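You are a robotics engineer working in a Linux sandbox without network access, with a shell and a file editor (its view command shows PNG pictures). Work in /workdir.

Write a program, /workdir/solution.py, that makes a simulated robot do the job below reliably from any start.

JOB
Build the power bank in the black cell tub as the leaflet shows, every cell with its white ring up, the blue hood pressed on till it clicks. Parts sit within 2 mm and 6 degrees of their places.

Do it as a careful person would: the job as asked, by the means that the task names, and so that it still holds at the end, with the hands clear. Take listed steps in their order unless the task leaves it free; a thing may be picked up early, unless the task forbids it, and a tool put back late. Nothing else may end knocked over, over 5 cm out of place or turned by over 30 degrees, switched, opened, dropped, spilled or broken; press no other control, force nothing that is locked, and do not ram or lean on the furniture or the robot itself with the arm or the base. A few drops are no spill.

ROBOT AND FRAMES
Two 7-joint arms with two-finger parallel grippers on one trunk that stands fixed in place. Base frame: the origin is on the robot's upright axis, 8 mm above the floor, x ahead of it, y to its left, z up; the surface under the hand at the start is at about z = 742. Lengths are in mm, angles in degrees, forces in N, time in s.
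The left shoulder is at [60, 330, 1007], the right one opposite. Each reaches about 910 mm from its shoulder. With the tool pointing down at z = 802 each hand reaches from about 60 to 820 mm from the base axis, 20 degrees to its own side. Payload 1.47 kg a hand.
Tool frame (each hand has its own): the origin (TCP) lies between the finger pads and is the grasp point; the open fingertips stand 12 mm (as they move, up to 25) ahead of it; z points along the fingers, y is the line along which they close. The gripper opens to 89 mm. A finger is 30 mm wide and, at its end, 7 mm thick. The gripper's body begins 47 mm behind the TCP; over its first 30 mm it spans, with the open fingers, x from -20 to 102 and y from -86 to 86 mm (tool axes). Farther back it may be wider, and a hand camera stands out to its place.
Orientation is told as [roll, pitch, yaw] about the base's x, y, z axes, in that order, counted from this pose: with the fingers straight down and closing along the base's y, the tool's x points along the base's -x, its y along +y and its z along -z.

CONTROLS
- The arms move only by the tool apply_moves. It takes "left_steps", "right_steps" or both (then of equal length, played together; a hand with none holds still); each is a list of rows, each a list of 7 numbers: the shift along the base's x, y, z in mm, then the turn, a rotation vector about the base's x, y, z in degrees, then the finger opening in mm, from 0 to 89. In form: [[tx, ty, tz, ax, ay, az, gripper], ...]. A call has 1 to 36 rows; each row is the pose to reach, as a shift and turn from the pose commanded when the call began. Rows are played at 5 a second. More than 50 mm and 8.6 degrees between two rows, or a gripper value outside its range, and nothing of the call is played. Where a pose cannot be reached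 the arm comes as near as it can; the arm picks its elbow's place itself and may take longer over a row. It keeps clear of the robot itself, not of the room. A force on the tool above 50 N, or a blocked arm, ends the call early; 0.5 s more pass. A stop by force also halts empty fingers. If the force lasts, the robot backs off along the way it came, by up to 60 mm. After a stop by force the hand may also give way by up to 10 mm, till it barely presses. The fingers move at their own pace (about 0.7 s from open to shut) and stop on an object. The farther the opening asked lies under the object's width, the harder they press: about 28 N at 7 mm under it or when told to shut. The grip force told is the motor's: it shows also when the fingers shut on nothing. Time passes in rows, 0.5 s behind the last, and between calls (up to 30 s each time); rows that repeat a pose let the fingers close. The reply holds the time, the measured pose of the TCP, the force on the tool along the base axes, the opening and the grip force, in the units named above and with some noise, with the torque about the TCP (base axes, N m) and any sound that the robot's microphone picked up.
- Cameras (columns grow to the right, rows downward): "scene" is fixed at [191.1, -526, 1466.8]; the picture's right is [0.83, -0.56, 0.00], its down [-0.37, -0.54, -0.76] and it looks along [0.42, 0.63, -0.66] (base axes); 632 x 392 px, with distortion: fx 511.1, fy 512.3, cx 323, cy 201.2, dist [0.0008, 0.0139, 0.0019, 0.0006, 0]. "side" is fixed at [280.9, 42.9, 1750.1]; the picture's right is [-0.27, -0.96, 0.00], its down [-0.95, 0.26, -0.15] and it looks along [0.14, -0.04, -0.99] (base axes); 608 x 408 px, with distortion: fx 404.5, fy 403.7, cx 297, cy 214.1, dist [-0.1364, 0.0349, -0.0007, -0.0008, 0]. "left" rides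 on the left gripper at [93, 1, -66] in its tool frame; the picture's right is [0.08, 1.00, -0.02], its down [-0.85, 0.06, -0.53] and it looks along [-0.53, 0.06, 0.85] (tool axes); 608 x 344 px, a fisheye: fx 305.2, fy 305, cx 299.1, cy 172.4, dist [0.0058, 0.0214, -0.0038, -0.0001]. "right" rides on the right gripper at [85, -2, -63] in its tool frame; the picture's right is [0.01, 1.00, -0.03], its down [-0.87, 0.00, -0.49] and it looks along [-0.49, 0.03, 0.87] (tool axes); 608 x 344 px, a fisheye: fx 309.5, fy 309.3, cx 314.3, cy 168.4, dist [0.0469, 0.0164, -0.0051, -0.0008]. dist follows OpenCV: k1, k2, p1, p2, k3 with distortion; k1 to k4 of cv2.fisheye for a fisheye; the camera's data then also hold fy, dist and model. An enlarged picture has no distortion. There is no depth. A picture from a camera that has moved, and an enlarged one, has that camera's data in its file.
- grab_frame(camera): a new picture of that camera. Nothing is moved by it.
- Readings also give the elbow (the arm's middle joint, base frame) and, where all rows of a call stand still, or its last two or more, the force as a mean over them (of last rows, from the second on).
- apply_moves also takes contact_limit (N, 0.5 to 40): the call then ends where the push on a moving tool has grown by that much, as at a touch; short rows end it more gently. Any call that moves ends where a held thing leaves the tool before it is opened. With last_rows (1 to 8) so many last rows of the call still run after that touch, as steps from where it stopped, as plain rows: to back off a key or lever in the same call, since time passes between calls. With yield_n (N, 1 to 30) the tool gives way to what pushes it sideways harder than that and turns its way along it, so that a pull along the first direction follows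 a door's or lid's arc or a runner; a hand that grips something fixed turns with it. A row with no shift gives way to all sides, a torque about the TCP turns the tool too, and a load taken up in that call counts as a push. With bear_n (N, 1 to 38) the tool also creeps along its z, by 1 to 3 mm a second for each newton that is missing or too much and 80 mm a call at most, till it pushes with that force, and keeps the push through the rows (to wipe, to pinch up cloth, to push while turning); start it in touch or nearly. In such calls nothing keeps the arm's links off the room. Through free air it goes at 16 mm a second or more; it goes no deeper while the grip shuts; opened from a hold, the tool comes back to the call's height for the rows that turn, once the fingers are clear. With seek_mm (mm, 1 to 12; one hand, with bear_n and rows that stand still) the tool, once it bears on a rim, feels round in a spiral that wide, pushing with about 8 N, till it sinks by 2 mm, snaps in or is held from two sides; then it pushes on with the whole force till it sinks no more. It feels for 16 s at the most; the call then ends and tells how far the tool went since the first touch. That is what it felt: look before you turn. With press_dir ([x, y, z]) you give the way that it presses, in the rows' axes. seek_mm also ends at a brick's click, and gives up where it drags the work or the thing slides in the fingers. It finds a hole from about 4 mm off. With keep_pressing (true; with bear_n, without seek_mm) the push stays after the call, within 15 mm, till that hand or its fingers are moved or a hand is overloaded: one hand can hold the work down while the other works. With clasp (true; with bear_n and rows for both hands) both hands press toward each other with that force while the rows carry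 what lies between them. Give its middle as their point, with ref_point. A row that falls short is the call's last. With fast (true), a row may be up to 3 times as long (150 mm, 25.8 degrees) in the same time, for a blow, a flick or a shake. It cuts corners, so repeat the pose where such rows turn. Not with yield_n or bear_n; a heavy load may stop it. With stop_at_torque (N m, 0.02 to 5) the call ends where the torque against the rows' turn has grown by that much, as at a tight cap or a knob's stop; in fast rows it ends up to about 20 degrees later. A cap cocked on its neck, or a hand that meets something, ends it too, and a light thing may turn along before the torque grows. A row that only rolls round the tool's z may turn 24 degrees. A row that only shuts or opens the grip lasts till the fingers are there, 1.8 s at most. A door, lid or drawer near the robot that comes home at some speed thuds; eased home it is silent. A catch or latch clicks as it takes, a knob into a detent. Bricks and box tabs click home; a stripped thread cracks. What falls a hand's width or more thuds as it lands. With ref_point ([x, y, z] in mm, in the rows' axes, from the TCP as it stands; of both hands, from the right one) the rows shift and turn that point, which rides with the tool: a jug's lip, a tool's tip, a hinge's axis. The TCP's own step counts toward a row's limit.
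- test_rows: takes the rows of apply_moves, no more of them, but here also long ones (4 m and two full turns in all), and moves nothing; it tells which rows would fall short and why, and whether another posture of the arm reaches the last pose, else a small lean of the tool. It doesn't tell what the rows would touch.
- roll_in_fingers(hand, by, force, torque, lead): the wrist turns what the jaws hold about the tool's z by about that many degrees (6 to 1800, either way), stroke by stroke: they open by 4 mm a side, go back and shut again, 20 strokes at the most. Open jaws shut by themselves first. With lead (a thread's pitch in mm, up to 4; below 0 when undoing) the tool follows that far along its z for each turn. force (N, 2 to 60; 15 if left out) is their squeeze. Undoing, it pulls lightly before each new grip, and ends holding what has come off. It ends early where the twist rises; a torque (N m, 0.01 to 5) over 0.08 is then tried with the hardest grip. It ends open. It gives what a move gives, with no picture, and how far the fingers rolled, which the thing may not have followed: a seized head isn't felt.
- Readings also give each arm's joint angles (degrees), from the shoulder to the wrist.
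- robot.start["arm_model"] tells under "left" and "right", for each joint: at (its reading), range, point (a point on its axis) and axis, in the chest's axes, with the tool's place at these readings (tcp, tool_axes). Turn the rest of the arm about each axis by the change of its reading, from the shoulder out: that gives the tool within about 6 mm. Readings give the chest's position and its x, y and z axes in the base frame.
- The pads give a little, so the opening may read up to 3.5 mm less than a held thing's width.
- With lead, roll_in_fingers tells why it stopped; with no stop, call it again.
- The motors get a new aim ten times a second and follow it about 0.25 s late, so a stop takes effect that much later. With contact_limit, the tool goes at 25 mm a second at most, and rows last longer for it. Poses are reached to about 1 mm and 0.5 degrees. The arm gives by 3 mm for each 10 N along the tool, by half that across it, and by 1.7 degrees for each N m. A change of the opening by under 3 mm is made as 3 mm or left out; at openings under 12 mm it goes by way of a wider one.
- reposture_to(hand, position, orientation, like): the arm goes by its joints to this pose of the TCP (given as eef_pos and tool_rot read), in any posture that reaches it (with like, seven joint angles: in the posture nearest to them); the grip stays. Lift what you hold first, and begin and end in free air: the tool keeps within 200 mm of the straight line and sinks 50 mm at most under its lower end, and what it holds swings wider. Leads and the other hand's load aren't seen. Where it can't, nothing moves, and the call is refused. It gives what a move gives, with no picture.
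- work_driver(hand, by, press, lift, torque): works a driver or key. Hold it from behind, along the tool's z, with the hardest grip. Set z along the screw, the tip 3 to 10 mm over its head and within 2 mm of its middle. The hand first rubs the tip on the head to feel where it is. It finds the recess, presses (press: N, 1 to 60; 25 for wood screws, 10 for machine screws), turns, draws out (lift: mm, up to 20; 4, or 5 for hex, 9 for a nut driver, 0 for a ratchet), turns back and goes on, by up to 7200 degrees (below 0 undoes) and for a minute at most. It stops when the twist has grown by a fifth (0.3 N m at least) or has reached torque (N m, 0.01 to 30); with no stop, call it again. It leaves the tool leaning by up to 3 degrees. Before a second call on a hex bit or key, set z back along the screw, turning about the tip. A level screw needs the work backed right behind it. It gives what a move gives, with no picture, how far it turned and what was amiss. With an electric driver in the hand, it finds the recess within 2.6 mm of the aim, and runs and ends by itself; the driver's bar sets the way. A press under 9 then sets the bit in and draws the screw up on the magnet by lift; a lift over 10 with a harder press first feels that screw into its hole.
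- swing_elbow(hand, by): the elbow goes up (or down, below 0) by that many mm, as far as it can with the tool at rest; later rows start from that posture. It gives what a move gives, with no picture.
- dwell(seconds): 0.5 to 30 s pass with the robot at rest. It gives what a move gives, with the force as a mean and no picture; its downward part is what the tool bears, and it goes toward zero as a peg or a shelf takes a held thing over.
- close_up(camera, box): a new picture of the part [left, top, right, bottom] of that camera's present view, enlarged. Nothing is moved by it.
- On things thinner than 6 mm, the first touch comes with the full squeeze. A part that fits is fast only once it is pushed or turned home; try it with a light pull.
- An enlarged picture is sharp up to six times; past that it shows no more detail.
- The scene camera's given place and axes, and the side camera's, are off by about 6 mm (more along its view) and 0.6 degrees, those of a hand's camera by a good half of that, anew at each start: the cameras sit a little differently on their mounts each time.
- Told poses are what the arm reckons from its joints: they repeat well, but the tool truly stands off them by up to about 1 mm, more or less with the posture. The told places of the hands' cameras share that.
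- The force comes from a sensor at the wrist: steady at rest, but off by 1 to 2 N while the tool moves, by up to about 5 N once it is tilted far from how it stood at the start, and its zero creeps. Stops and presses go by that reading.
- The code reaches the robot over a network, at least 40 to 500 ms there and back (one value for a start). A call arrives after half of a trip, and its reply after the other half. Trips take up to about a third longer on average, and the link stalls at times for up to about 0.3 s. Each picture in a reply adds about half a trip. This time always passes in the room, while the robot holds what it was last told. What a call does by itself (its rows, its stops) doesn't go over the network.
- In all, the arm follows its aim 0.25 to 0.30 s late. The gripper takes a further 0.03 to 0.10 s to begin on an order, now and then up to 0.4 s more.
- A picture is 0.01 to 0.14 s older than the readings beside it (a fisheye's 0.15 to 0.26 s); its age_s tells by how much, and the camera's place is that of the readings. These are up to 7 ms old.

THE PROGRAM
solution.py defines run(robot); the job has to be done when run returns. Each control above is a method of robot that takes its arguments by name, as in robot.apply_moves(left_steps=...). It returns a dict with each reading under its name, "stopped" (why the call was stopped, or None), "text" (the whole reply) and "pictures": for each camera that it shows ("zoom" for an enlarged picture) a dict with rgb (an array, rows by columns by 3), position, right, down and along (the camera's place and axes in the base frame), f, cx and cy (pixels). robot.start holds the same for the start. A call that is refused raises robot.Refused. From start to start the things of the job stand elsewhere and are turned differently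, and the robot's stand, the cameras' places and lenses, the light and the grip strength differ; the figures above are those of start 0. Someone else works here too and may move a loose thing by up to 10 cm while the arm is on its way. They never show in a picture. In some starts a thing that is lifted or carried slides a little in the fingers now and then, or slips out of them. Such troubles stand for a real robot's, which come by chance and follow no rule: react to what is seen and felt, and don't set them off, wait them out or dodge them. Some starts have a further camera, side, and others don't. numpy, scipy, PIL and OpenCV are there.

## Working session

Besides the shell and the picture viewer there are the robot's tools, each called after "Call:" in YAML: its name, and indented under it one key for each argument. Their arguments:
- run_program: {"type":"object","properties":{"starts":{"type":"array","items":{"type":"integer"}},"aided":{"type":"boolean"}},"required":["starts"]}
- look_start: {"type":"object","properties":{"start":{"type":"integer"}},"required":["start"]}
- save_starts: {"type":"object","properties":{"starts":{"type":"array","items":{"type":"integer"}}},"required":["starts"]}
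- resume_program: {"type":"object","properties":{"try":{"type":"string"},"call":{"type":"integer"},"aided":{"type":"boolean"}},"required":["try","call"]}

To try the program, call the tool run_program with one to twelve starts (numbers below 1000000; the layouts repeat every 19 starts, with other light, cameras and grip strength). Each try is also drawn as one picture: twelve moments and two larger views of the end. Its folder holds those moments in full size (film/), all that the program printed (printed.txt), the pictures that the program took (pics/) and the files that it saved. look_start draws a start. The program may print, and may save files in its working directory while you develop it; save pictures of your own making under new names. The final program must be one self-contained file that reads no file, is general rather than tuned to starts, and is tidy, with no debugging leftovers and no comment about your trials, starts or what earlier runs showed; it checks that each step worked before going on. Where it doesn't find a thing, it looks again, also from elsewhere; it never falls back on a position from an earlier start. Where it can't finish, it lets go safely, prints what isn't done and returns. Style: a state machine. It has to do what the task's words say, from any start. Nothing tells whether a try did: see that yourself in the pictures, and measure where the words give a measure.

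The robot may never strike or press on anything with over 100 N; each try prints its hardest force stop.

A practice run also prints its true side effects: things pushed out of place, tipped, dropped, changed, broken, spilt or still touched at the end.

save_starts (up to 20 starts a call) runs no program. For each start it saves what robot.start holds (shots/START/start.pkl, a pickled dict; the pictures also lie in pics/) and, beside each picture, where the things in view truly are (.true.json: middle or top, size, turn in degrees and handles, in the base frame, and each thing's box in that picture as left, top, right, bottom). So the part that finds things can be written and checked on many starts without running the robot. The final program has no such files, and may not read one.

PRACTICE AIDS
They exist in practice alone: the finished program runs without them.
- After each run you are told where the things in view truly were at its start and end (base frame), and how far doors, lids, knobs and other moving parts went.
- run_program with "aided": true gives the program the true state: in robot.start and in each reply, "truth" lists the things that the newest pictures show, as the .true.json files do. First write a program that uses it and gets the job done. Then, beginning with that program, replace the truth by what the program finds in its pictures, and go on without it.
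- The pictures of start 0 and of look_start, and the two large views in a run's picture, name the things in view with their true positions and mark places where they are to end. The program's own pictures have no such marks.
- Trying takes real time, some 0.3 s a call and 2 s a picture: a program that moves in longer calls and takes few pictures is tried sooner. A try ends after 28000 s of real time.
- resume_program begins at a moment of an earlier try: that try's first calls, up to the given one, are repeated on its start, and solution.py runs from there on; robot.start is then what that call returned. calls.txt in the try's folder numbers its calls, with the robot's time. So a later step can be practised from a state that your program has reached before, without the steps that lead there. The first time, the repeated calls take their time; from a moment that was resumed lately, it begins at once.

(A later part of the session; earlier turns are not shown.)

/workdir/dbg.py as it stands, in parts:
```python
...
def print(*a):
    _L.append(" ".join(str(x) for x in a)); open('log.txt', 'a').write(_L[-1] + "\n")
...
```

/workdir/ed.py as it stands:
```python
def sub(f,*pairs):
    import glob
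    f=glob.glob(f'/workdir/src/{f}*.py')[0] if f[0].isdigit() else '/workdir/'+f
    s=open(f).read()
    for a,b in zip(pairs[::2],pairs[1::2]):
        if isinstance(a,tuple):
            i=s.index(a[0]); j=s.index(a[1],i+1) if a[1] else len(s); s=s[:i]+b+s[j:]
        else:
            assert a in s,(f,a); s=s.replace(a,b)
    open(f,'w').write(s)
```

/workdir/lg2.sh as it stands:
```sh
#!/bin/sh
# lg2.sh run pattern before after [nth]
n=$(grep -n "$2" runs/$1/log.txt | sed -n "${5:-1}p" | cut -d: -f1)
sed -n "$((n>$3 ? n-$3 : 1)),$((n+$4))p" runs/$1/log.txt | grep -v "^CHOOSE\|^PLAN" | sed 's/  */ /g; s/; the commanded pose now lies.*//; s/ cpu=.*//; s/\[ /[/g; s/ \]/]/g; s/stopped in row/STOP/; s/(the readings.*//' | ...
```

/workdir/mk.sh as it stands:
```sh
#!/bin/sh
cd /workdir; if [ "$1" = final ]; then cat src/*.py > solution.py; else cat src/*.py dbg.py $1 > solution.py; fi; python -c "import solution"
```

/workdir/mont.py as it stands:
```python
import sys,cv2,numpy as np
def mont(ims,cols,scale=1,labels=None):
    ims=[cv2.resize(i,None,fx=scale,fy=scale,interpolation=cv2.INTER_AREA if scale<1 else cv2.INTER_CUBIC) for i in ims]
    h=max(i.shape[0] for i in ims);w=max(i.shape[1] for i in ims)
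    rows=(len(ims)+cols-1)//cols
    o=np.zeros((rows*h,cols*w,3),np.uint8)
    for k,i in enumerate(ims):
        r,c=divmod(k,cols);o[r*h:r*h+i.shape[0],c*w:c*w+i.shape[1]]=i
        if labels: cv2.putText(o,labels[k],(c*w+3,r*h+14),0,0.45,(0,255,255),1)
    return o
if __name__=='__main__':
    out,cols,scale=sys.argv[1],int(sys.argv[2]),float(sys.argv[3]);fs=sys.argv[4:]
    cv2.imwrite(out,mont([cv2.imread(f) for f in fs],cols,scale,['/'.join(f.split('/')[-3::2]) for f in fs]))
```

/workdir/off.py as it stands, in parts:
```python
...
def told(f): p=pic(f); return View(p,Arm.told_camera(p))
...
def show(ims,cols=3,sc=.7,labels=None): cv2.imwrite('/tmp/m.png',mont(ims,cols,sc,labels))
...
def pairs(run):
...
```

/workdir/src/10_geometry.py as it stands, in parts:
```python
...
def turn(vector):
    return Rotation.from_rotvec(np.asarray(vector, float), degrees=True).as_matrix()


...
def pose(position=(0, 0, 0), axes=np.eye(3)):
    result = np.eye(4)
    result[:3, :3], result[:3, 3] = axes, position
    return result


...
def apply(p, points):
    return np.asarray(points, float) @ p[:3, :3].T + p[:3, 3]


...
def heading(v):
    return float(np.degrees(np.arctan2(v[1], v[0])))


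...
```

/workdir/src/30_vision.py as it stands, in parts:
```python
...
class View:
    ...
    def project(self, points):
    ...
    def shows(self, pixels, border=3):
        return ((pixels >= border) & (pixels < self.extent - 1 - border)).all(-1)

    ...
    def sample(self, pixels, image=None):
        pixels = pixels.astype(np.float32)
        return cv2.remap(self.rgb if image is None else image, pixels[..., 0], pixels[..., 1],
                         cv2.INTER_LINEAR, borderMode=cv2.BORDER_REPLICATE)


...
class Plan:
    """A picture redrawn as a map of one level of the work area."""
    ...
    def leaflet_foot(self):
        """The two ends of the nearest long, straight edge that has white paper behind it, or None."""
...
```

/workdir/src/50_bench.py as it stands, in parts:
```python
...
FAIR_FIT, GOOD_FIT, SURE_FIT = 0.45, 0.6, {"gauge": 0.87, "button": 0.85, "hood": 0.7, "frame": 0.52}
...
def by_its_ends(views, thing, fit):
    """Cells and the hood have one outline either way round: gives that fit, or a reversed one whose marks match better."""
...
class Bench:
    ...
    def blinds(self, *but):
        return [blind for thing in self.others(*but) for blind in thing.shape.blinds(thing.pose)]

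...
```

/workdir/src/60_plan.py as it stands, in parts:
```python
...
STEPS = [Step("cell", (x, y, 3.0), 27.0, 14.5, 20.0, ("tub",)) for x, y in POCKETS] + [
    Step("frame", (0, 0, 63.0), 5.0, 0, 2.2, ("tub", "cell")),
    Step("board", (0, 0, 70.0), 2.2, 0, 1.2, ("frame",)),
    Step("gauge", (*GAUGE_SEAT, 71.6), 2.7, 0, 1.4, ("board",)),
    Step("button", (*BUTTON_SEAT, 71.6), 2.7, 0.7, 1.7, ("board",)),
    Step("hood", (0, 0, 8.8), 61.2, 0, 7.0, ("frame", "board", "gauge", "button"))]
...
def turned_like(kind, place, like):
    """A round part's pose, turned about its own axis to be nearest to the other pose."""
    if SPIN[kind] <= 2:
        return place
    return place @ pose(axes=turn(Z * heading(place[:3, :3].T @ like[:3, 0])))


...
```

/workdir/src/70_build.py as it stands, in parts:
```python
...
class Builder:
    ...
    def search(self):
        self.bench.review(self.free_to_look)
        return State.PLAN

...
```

```bash
cd /workdir && python rs.py 034 | sed 's/ce[+-][0-9.]* /c /g' | cut -c1-300;  W=140 ./lg2.sh 034_start50 "hood isn't" 6 0; python - <<'E'
from off import *
import re
ims=[];lab=[]
for d in sorted(glob.glob('runs/03[34]_*')):
    run=d[5:]; L=open(d+'/log.txt').read()
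    for state,kind,arm,s,a,b in pairs(run):
        sc=float(re.search(r'v%d loc.*\n\s+joint ([\d.]+)'%b,L).group(1))
        if sc<.56 and len(ims)<8:
            print(run,state,kind,sc,a)
            ims+=[cv2.resize(cv2.imread(f'{d}/v{n:03d}.jpg'),(450,450)) for n in (a,b)]
show(ims,4,1)
E
```

```text
start50 ce-0.1(1.3) c c c c c ~0.8 fr+0.0 ~0.5 bo+1.0 ~0.4 ga+0.7 ~0.2 bu-0.2(1.4) t90 down t90 <hood isn't where> t90 down ho+0.5 snap | The power bank is built.
start51 <cell slipped out> c c + c c c ++ ce-0.0(1.3) ~1.1 fr+0.1 ~0.1 bo-0.2 ~0.4 ga+0.6 ~0.3 bu-0.1 t90 down ++ ho+0.9 snap | The power bank is built.
start52 c <cell slipped out> <cell slipped out> c <cell slipped out> c c c <cell slipped out> t90 down t90 down c ~0.8 fr+0.1 ~0.3 bo+0.1 <gauge slipped ou> PINCH down ~0.4 ga+0.3 ~0.2 bu-0.2 t90 <hood lies anothe> down ho+0.1 snap | The power bank is built.
start53 c c c + c c c ~1.2 fr+0.0 ~0.3 bo+0.2 ~0.3 ga+1.1 ~0.3 bu-0.9(1.3) t90 down ho+0.0 snap | The power bank is built.
start54 c c c c c c ~0.0 fr-0.4 ~0.4 bo-0.2(1.4) ~0.4 ga+0.6 ~0.2 bu+0.3 t90 down ++ ho+0.2 snap | The power bank is built.
start55 c c c c c c ~1.2 fr-0.2 ~0.4 bo-0.0 ~0.4 ga+0.3 ~0.5 bu-0.4 t90 down t90 down ho-0.8 snap | The power bank is built.
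start56 c c c c c c ~0.6 fr+0.6 ~0.5 bo+0.7 ~0.4 ga+0.6 ~0.4 bu+0.4 t90 down t90 down ho+1.1 snap | The power bank is built.
 EXAMINED [509.74 -30.82 765.73] axis [0.87 -0.49 -0.] true-est [0.3 -1.2 0.3] tilt 90
 right w64 final False [531. -43. 780.] lean [15. 26.] yaw 150 strain 0.0 [630. 45. 802.] lean [60. -0.] yaw -90 strain 0.0
APPROACH hood right t=104
 v99 loc 0.69 270 [-0.03 -0.93 0.25] [0.02 0.05 -0.22]
 v100 loc 0.05 276 [9.94 -20.49 -0.52] [-0. -0. -0.82]
Setback: the hood isn't where it was
033_start42 ALIGN frame 0.54 81
033_start44 APPROACH hood 0.44 137
033_start45 ALIGN frame 0.55 59
```

View /tmp/m.png

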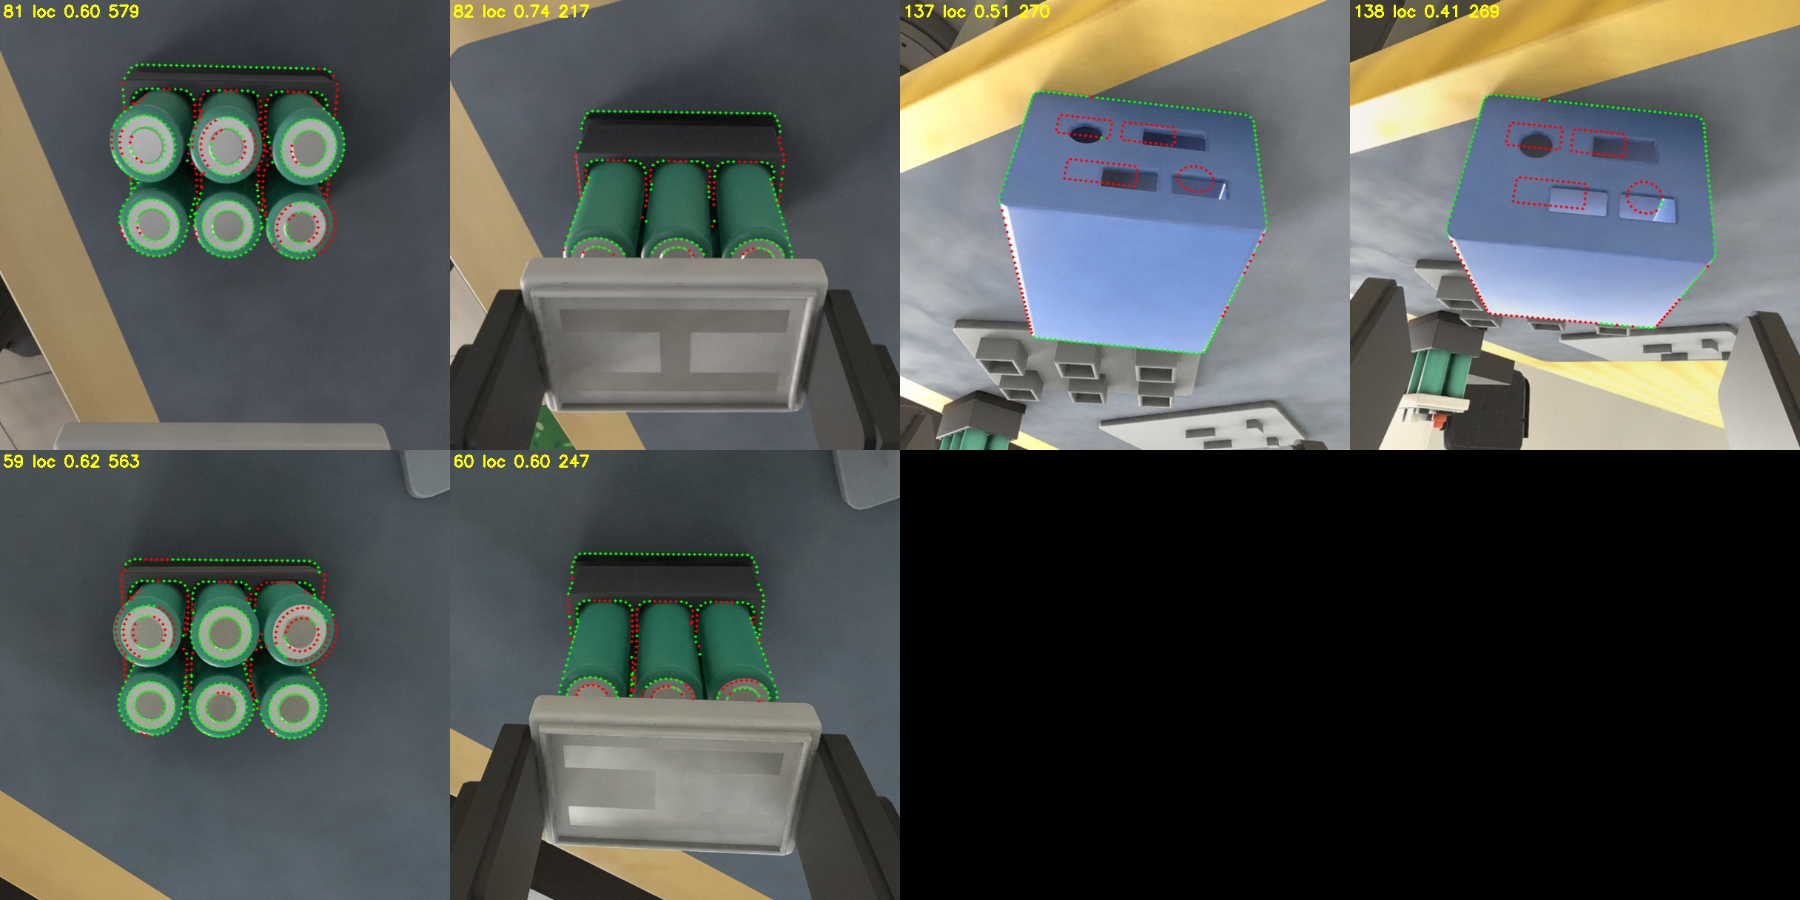

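```bash
cd /workdir && python - <<'E'
from ed import sub
sub('70', '''self.bench.blinds(part))
        if fit.score < FAIR_FIT or length''', '''self.bench.blinds(part))
        fit = by_its_ends(self.views, part, fit)
        if fit.score < FAIR_FIT or length''',
'turned_like(part.kind, by_its_ends(self.views, part, fit).pose, planned)', 'turned_like(part.kind, fit.pose, planned)',
''', (0, 1), 85)
''', ''', (0, 1), 85)
        fit = by_its_ends(self.views, part, fit)
''', 'turned_like(part.kind, by_its_ends(self.views, part, fit).pose, self.goal)', 'turned_like(part.kind, fit.pose, self.goal)')
E
cat > t_leaf.py <<'E'
from off import *
ims=[];lab=[]
for d in sorted(glob.glob('runs/03[34]_*'),key=lambda d:int(d.split('start')[1])):
    L=open(d+'/log.txt').read(); table=float(L.split(' table ')[1].split()[0])
    fs=[f for f in sorted(glob.glob(d+'/pics/*.png')) if 'zoom' not in f]
    foot=None
    for f in fs:
        if f.endswith(('left.png','right.png')) and '000_' not in f:
            foot=Plan(told(f),table).leaflet_foot()
            if foot is not None: break
    if foot is None: print(d,'no'); continue
    axes=turn(Z*(heading(foot[1]-foot[0])-90))@turn(Y*34); P=pose([*np.mean(foot,0),table],axes)
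    y,z=np.meshgrid(np.arange(240,-240,-1.),np.arange(340,0,-1.)); pts=apply(P,np.dstack([0*y,y,z]))
    def q(f):
        v=told(f); px=v.project(pts[::20,::20]); a=np.abs(np.cross(np.dstack([np.diff(px,axis=0)[:,1:],np.zeros((16,23))]),np.dstack([np.diff(px,axis=1)[1:],np.zeros((16,23))]))[...,2]); return (np.minimum(a,300)**.4*v.shows(px)[1:,1:]).sum()
    v=told(max([f for f in fs if '000_' not in f],key=q)); ims.append(v.sample(v.project(pts))[...,::-1].astype(np.uint8).copy()); lab.append(str(int(d.split('start')[1])%19))
show(ims,4,1,lab)
E
python t_leaf.py
```

```text
(no output)
```

View /tmp/m.png

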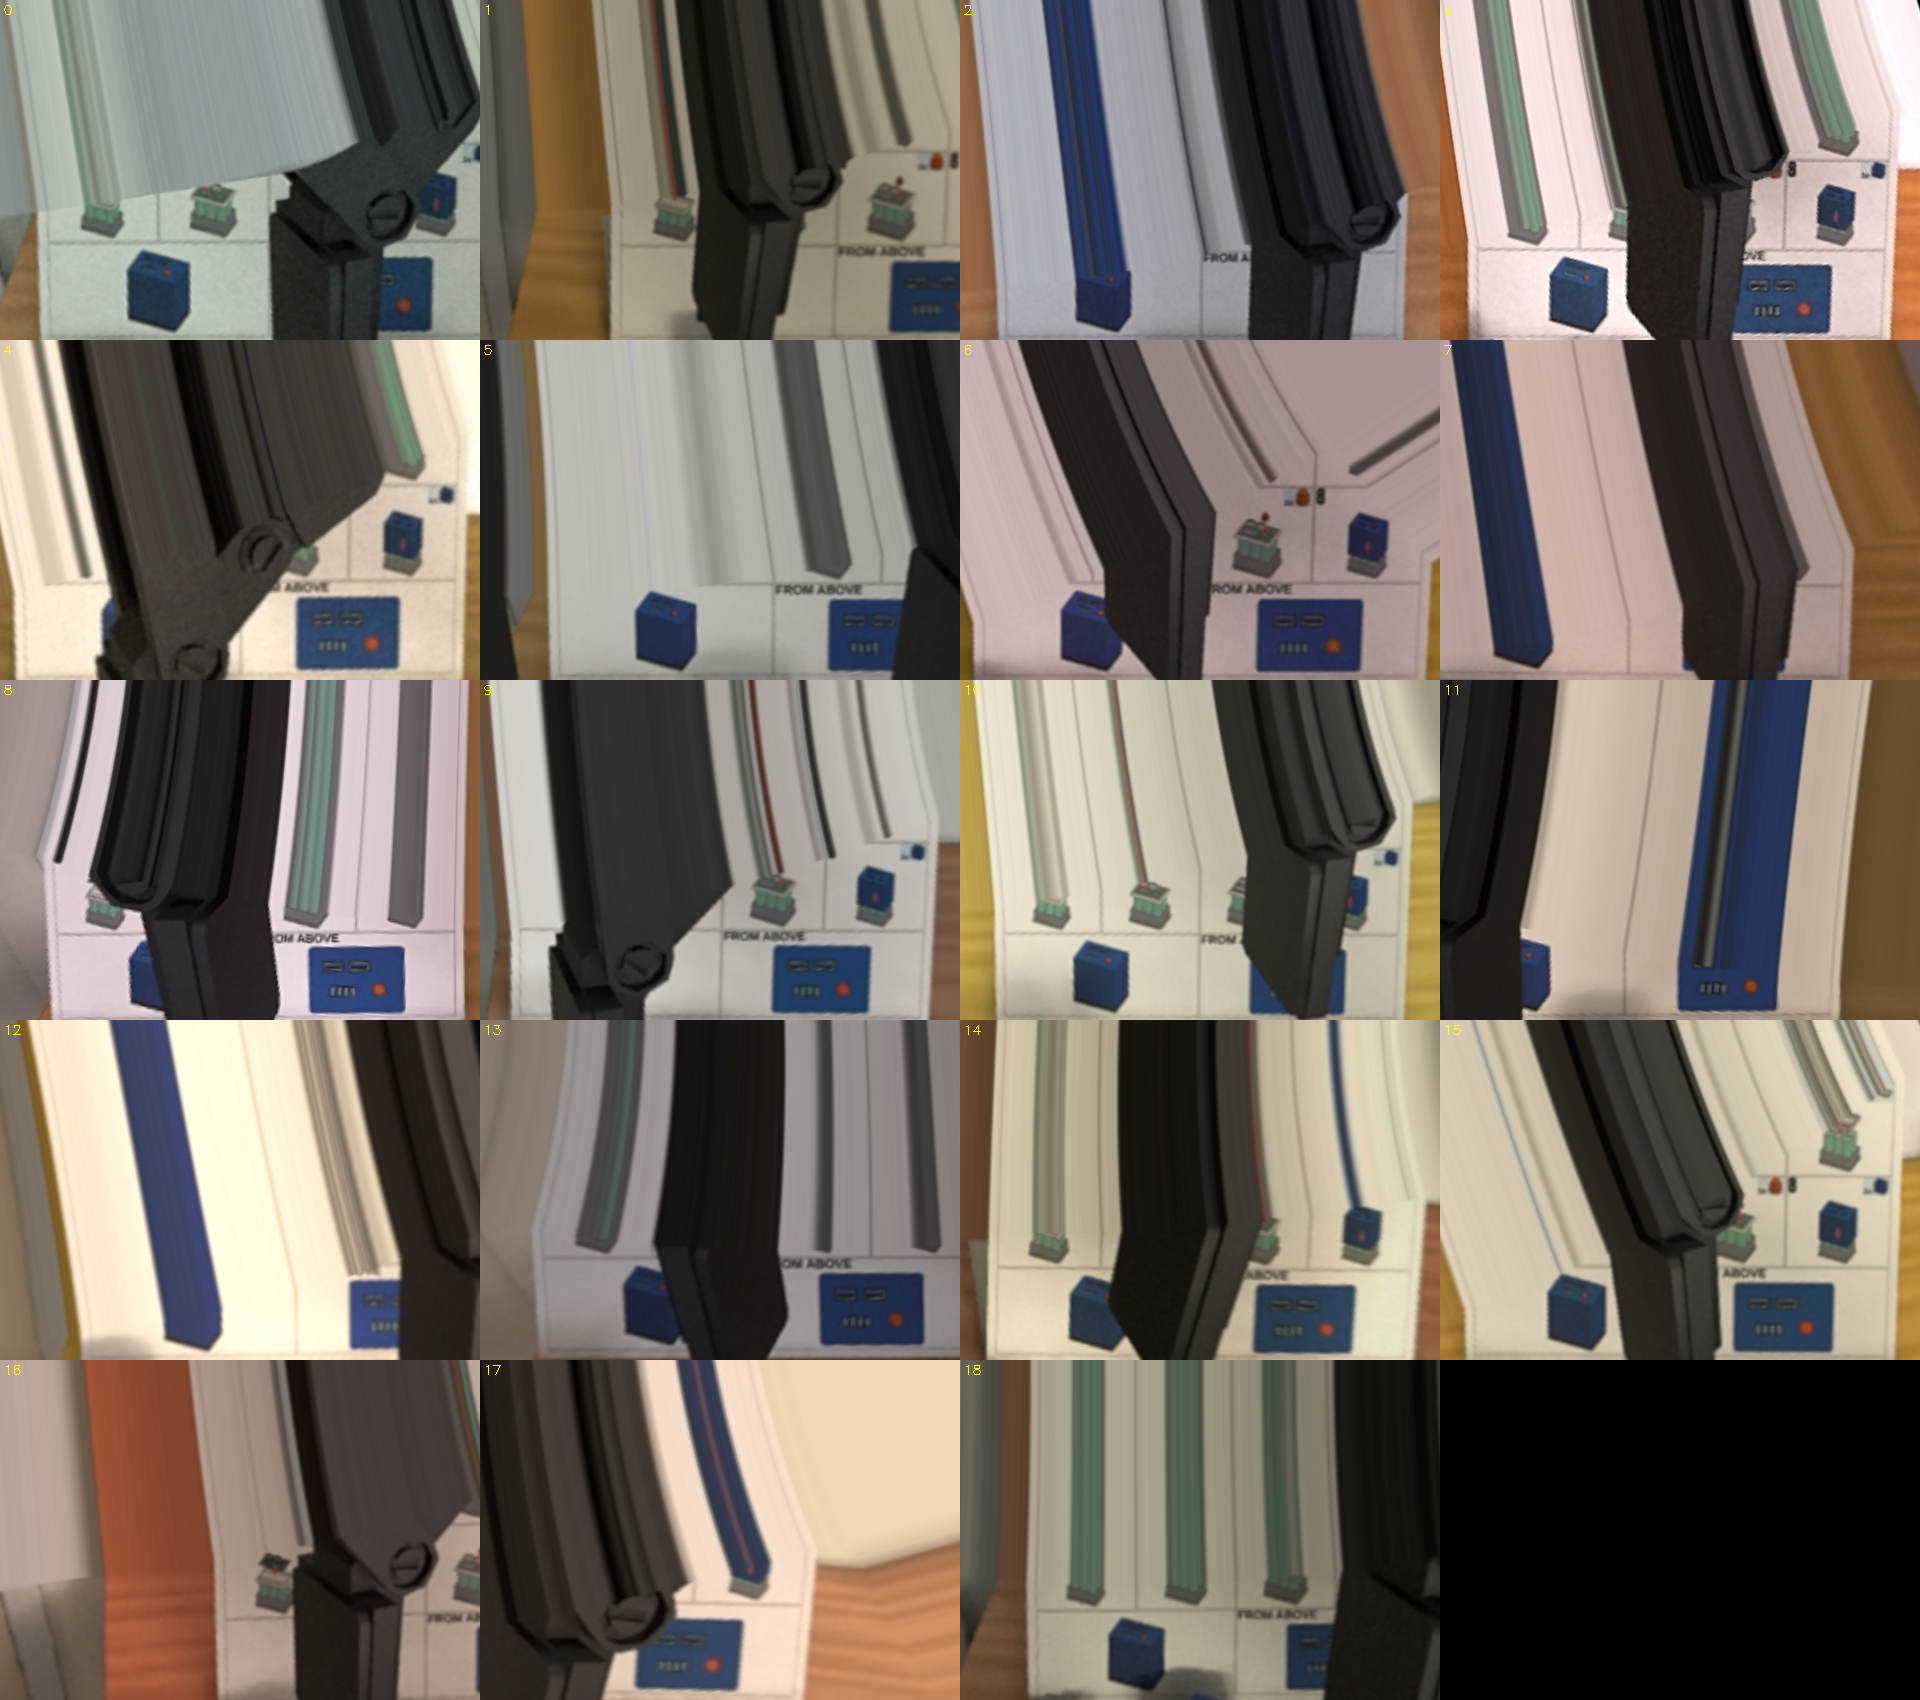

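```bash
cd /workdir && python - <<'E'
s=open('t_leaf.py').read()
s=s.replace("v=told(max([f for f in fs if '000_' not in f],key=q))","n=int(d.split('start')[1])%19; v=told(max([f for f in glob.glob('runs/*/pics/000_s*.png')+glob.glob(f'shots/{n}/pics/*_s*.png') if 'shots' in f or int(f.split('start')[1].split('/')[0])%19==n],key=q))").replace('np.arange(340,0,-1.)','np.arange(340,0,-1.)').replace("[...,::-1].astype(np.uint8).copy()","[20:270,:,::-1].astype(np.uint8).copy()")
exec(s)
E
```

```text
(no output)
```

View /tmp/m.png

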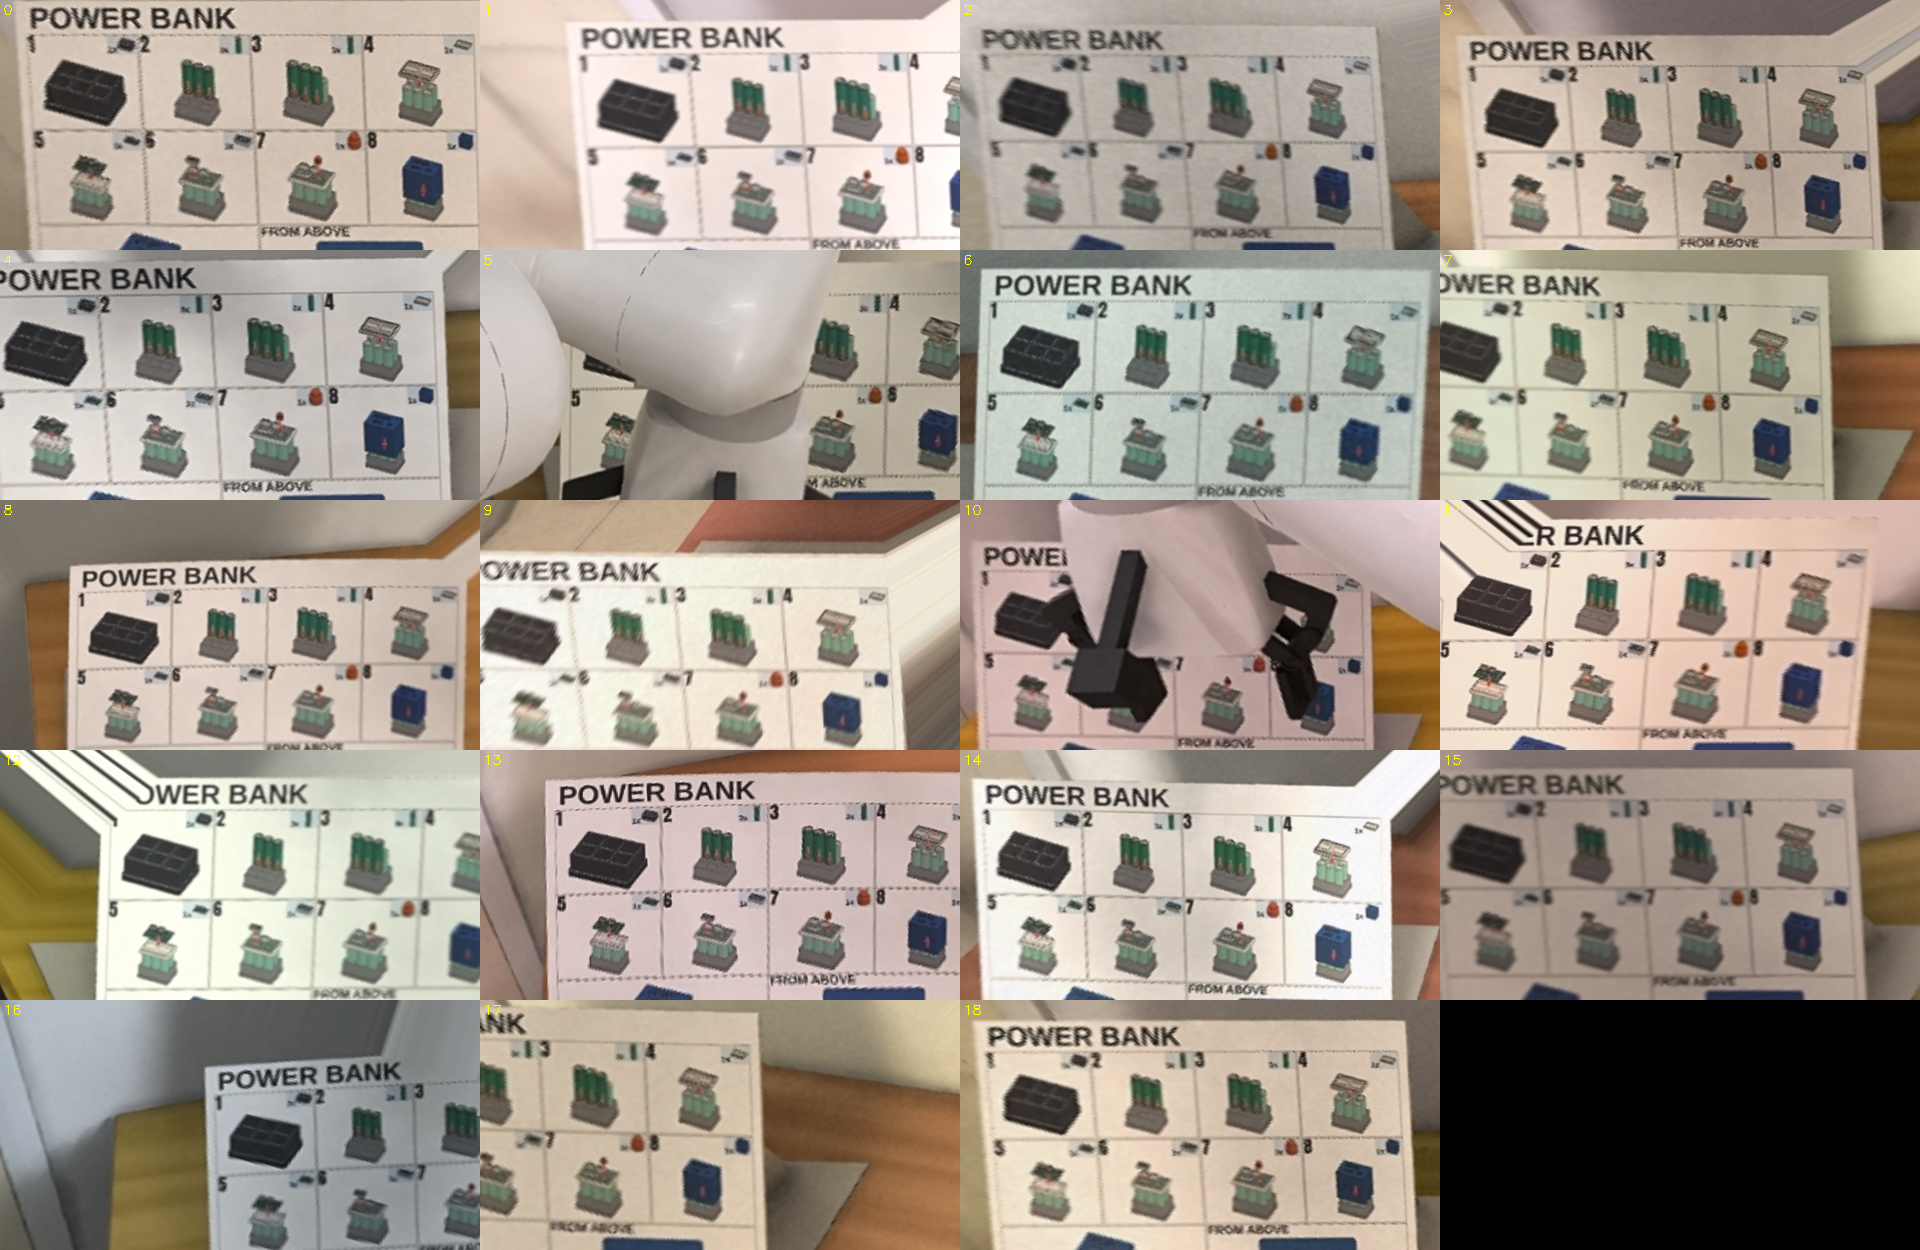

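```bash
cd /workdir && cat > t_move.py <<'E'

MOVES = {}
def setup(b, rng):
    for n in (rng.choice([0, 1, 3]), rng.choice([5, 6, 7]), rng.choice([8, 9, 10])):
        MOVES[int(n)] = (turn(Z * rng.uniform(0, 360)) @ X * rng.uniform(25, 100), rng.uniform(-25, 25))
    print('moves', MOVES)
_al = Builder.align
def _al2(self):
    n = STEPS.index(self.step)
    if n in MOVES:
        d, a = MOVES.pop(n); print('MOVED bank from', self.bank.pose[:3, 3], heading(self.bank.pose[:3, 0]), d, a)
        self.bank.pose = pose(self.bank.pose[:3, 3] + d, turn(Z * a) @ self.bank.pose[:3, :3])
    return _al(self)
Builder.align = _al2
E
./mk.sh t_move.py
```

```text
(no output)
```

Call:
run_program:
  starts: [57,59,61,63,66,70]
  aided: true

```text
start 57: the program ran to its end; ended at 802 s after 591 calls; force stops 0; side effects: none; picture: runs/035_start57/film.png
truly, at the start (base frame, mm): black cell tub middle [608.0, 87.0, 757.0], turned 49.0 degrees; green round cell middle [342.0, 144.0, 781.0], turned -13.0 degrees; green round cell middle [341.0, 95.0, 781.0], turned -177.0 degrees; green round cell middle [391.0, 143.0, 781.0], turned 111.0 degrees; green round cell middle [390.0, 94.0, 781.0], turned 145.0 degrees; green round cell middle [439.0, 142.0, 781.0], turned -88.0 degrees; green round cell middle [439.0, 93.0, 781.0], turned 118.0 degrees; white contact frame middle [344.0, -8.0, 753.0], turned 93.0 degrees; power board middle [416.0, -35.0, 761.0], turned -97.0 degrees; charge gauge middle [471.0, -18.0, 759.0], turned -97.0 degrees; orange push button middle [465.0, -67.0, 762.0], turned 152.0 degrees; blue hood middle [572.0, -183.0, 767.0], turned 43.0 degrees; grey board rest middle [410.0, -34.0, 749.0], turned -97.0 degrees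; grey cell rack middle [390.0, 119.0, 752.0], turned -91.0 degrees; leaflet middle [800.0, -49.0, 885.0], turned -97.0 degrees
truly, at the end (base frame, mm): black cell tub middle [607.0, 87.0, 757.0], turned 49.0 degrees; green round cell middle [628.0, 96.0, 778.0], turned -3.0 degrees; green round cell middle [615.0, 80.0, 778.0], turned -124.0 degrees; green round cell middle [601.0, 65.0, 778.0], turned 68.0 degrees; green round cell middle [613.0, 109.0, 778.0], turned 106.0 degrees; green round cell middle [599.0, 94.0, 778.0], turned -127.0 degrees; green round cell middle [585.0, 78.0, 778.0], turned 83.0 degrees; white contact frame middle [607.0, 87.0, 811.0], turned 49.0 degrees; power board middle [607.0, 87.0, 820.0], turned 49.0 degrees; charge gauge middle [606.0, 74.0, 819.0], turned -131.0 degrees; orange push button middle [622.0, 95.0, 822.0], turned 81.0 degrees; blue hood middle [607.0, 87.0, 788.0], turned 49.0 degrees
Setback: the tub isn't where it was
Setback: the tub isn't where it was
Setback: the tub isn't where it was
The power bank is built.

start 59: the program ran to its end; ended at 1205 s after 734 calls; force stops 0; side effects: none; picture: runs/035_start59/film.png
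truly, at the start (base frame, mm): black cell tub middle [254.0, 133.0, 771.0], turned 54.0 degrees; green round cell middle [393.0, 144.0, 794.0], turned 27.0 degrees; green round cell middle [414.0, 103.0, 794.0], turned -85.0 degrees; green round cell middle [434.0, 165.0, 794.0], turned -124.0 degrees; green round cell middle [455.0, 124.0, 794.0], turned 16.0 degrees; green round cell middle [476.0, 186.0, 794.0], turned 144.0 degrees; green round cell middle [496.0, 145.0, 794.0], turned 19.0 degrees; white contact frame middle [302.0, -85.0, 768.0], turned 98.0 degrees; power board middle [368.0, -108.0, 776.0], turned -91.0 degrees; charge gauge middle [423.0, -84.0, 774.0], turned -91.0 degrees; orange push button middle [422.0, -136.0, 777.0], turned -70.0 degrees; blue hood middle [524.0, -54.0, 780.0], turned 103.0 degrees; grey cell rack middle [445.0, 145.0, 767.0], turned -63.0 degrees; grey board rest middle [362.0, -108.0, 764.0], turned -91.0 degrees; leaflet middle [770.0, -15.0, 884.0], turned -94.0 degrees
truly, at the end (base frame, mm): black cell tub middle [253.0, 135.0, 771.0], turned 56.0 degrees; green round cell middle [234.0, 125.0, 791.0], turned 22.0 degrees; green round cell middle [245.0, 141.0, 791.0], turned -113.0 degrees; green round cell middle [255.0, 157.0, 791.0], turned -133.0 degrees; green round cell middle [250.0, 114.0, 791.0], turned -25.0 degrees; green round cell middle [261.0, 130.0, 791.0], turned 171.0 degrees; green round cell middle [272.0, 146.0, 791.0], turned -178.0 degrees; white contact frame middle [253.0, 136.0, 822.0], turned -124.0 degrees; power board middle [252.0, 136.0, 830.0], turned 56.0 degrees; charge gauge middle [254.0, 124.0, 830.0], turned 56.0 degrees; orange push button middle [267.0, 144.0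, 832.0], turned -41.0 degrees; blue hood middle [253.0, 135.0, 800.0], turned 56.0 degrees
Setback: the tub isn't where it was
Setback: the cell slipped out of the fingers
Setback: the board slipped out of the fingers
Setback: the tub isn't where it was
Setback: the tub isn't where it was
The power bank is built.

start 61: the program ran to its end; ended at 1169 s after 686 calls; force stops 0; side effects: none; picture: runs/035_start61/film.png
truly, at the start (base frame, mm): black cell tub middle [467.0, 130.0, 774.0], turned 158.0 degrees; green round cell middle [625.0, 99.0, 798.0], turned 140.0 degrees; green round cell middle [613.0, 51.0, 798.0], turned -107.0 degrees; green round cell middle [672.0, 87.0, 798.0], turned -163.0 degrees; green round cell middle [660.0, 39.0, 798.0], turned 33.0 degrees; green round cell middle [720.0, 75.0, 798.0], turned -162.0 degrees; green round cell middle [708.0, 27.0, 798.0], turned -32.0 degrees; white contact frame middle [403.0, -127.0, 769.0], turned 92.0 degrees; power board middle [459.0, -148.0, 777.0], turned 85.0 degrees; charge gauge middle [507.0, -118.0, 775.0], turned -91.0 degrees; orange push button middle [506.0, -166.0, 777.0], turned 65.0 degrees; blue hood middle [654.0, -63.0, 784.0], turned 110.0 degrees; grey board rest middle [452.0, -140.0, 765.0], turned -91.0 degrees; grey cell rack middle [666.0, 63.0, 769.0], turned -104.0 degrees
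truly, at the end (base frame, mm): black cell tub middle [470.0, 130.0, 774.0], turned 159.0 degrees; green round cell middle [486.0, 113.0, 795.0], turned -144.0 degrees; green round cell middle [466.0, 120.0, 795.0], turned -33.0 degrees; green round cell middle [446.0, 128.0, 795.0], turned -104.0 degrees; green round cell middle [493.0, 132.0, 795.0], turned 131.0 degrees; green round cell middle [474.0, 140.0, 795.0], turned -166.0 degrees; green round cell middle [454.0, 148.0, 795.0], turned 132.0 degrees; white contact frame middle [470.0, 130.0, 828.0], turned -21.0 degrees; power board middle [470.0, 130.0, 837.0], turned 158.0 degrees; charge gauge middle [483.0, 135.0, 837.0], turned 158.0 degrees; orange push button middle [457.0, 143.0, 839.0], turned 102.0 degrees; blue hood middle [470.0, 130.0, 805.0], turned 159.0 degrees
Setback: the tub isn't where it was
Setback: the cell slipped out of the fingers
Setback: the tub isn't where it was
Setback: the tub isn't where it was
The power bank is built.

start 63: the program ran to its end; ended at 1028 s after 618 calls; force stops 0; side effects: none; picture: runs/035_start63/film.png
truly, at the start (base frame, mm): black cell tub middle [386.0, -47.0, 756.0], turned 22.0 degrees; green round cell middle [489.0, 51.0, 778.0], turned 169.0 degrees; green round cell middle [471.0, 9.0, 779.0], turned -57.0 degrees; green round cell middle [531.0, 33.0, 778.0], turned -90.0 degrees; green round cell middle [513.0, -9.0, 778.0], turned 143.0 degrees; green round cell middle [573.0, 15.0, 778.0], turned -49.0 degrees; green round cell middle [555.0, -27.0, 778.0], turned -17.0 degrees; white contact frame middle [496.0, -159.0, 752.0], turned 106.0 degrees; power board middle [552.0, -153.0, 760.0],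 turned 101.0 degrees; charge gauge middle [599.0, -125.0, 759.0], turned -84.0 degrees; orange push button middle [603.0, -173.0, 761.0], turned -102.0 degrees; blue hood middle [625.0, 117.0, 765.0], turned 126.0 degrees; grey board rest middle [547.0, -154.0, 748.0], turned -84.0 degrees; grey cell rack middle [522.0, 12.0, 751.0], turned -113.0 degrees
truly, at the end (base frame, mm): black cell tub middle [386.0, -48.0, 756.0], turned 23.0 degrees; green round cell middle [401.0, -32.0, 776.0], turned 128.0 degrees; green round cell middle [364.0, -47.0, 776.0], turned -102.0 degrees; green round cell middle [372.0, -65.0, 776.0], turned -92.0 degrees; green round cell middle [382.0, -39.0, 776.0], turned 103.0 degrees; green round cell middle [408.0, -50.0, 776.0], turned -82.0 degrees; green round cell middle [390.0, -57.0, 776.0], turned 14.0 degrees; white contact frame middle [386.0, -48.0, 806.0], turned 23.0 degrees; power board middle [386.0, -48.0, 814.0], turned 23.0 degrees; charge gauge middle [380.0, -59.0, 814.0], turned 22.0 degrees; orange push button middle [402.0, -49.0, 816.0], turned -77.0 degrees; blue hood middle [386.0, -48.0, 785.0], turned 23.0 degrees
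Setback: the tub isn't where it was
Setback: the tub isn't where it was
Setback: the tub isn't where it was
Setback: the hood isn't where it was
The power bank is built.

start 66: the program ran to its end; ended at 1279 s after 873 calls; force stops 0; side effects: none; picture: runs/035_start66/film.png
truly, at the start (base frame, mm): black cell tub middle [333.0, -244.0, 768.0], turned -135.0 degrees; green round cell middle [522.0, 32.0, 791.0], turned 163.0 degrees; green round cell middle [535.0, -11.0, 791.0], turned 63.0 degrees; green round cell middle [565.0, 46.0, 791.0], turned 173.0 degrees; green round cell middle [579.0, 3.0, 791.0], turned -139.0 degrees; green round cell middle [608.0, 60.0, 791.0], turned 18.0 degrees; green round cell middle [622.0, 17.0, 791.0], turned 172.0 degrees; white contact frame middle [452.0, -236.0, 765.0], turned -90.0 degrees; power board middle [504.0, -261.0, 774.0], turned -100.0 degrees; charge gauge middle [556.0, -247.0, 772.0], turned -100.0 degrees; orange push button middle [548.0, -295.0, 774.0], turned 47.0 degrees; blue hood middle [514.0, -101.0, 777.0], turned -139.0 degrees; grey cell rack middle [572.0, 24.0, 764.0], turned -72.0 degrees; grey board rest middle [499.0, -260.0, 761.0], turned -100.0 degrees; leaflet middle [784.0, -122.0, 884.0], turned -94.0 degrees
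truly, at the end (base frame, mm): black cell tub middle [338.0, -243.0, 768.0], turned -134.0 degrees; green round cell middle [331.0, -236.0, 788.0], turned 101.0 degrees; green round cell middle [318.0, -250.0, 788.0], turned 53.0 degrees; green round cell middle [332.0, -263.0, 788.0], turned 82.0 degrees; green round cell middle [345.0, -222.0, 788.0], turned -145.0 degrees; green round cell middle [359.0, -235.0, 788.0], turned 73.0 degrees; green round cell middle [345.0, -249.0, 788.0], turned -168.0 degrees; white contact frame middle [339.0, -242.0, 818.0], turned -134.0 degrees; power board middle [338.0, -242.0, 826.0], turned 45.0 degrees; charge gauge middle [337.0, -254.0, 826.0], turned -135.0 degrees; orange push button middle [354.0, -236.0, 828.0], turned -121.0 degrees; blue hood middle [338.0, -243.0, 797.0], turned 46.0 degrees
Setback: the tub isn't where it was
Setback: the cell slipped out of the fingers
Setback: the cell slipped out of the fingers
Setback: the tub isn't where it was
Setback: the button didn't go in
Setback: the button didn't go in
Setback: the button didn't go in
Setback: the tub isn't where it was
The power bank is built.

start 70: the program ran to its end; ended at 1105 s after 650 calls; force stops 0; side effects: none; picture: runs/035_start70/film.png
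truly, at the start (base frame, mm): black cell tub middle [375.0, 46.0, 774.0], turned 134.0 degrees; green round cell middle [458.0, 243.0, 796.0], turned -86.0 degrees; green round cell middle [455.0, 198.0, 796.0], turned 27.0 degrees; green round cell middle [503.0, 240.0, 796.0], turned 13.0 degrees; green round cell middle [500.0, 195.0, 796.0], turned 128.0 degrees; green round cell middle [548.0, 237.0, 796.0], turned 178.0 degrees; green round cell middle [544.0, 192.0, 796.0], turned 167.0 degrees; white contact frame middle [323.0, -160.0, 770.0], turned 122.0 degrees; power board middle [374.0, -111.0, 779.0], turned 73.0 degrees; charge gauge middle [398.0, -64.0, 777.0], turned -56.0 degrees; orange push button middle [426.0, -105.0, 779.0], turned -8.0 degrees; blue hood middle [287.0, 155.0, 782.0], turned 71.0 degrees; grey board rest middle [361.0, -117.0, 767.0], turned -56.0 degrees; leaflet middle [747.0, 73.0, 900.0], turned -97.0 degrees; grey cell rack middle [501.0, 217.0, 769.0], turned -94.0 degrees
truly, at the end (base frame, mm): black cell tub middle [374.0, 47.0, 774.0], turned 134.0 degrees; green round cell middle [354.0, 53.0, 793.0], turned 100.0 degrees; green round cell middle [380.0, 26.0, 793.0], turned -12.0 degrees; green round cell middle [381.0, 53.0, 793.0], turned 58.0 degrees; green round cell middle [367.0, 40.0, 793.0], turned -146.0 degrees; green round cell middle [368.0, 67.0, 793.0], turned -132.0 degrees; green round cell middle [394.0, 40.0, 793.0], turned -81.0 degrees; white contact frame middle [375.0, 47.0, 823.0], turned -46.0 degrees; power board middle [375.0, 46.0, 831.0], turned 134.0 degrees; charge gauge middle [387.0, 45.0, 831.0], turned -46.0 degrees; orange push button middle [369.0, 61.0, 833.0],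 turned -58.0 degrees; blue hood middle [374.0, 47.0, 802.0], turned 134.0 degrees
Setback: the cell slipped out of the fingers
Setback: the tub isn't where it was
Setback: the tub isn't where it was
Setback: the board slipped out of the fingers
Setback: the hood slipped out of the fingers
Setback: the tub isn't where it was
The power bank is built.
```

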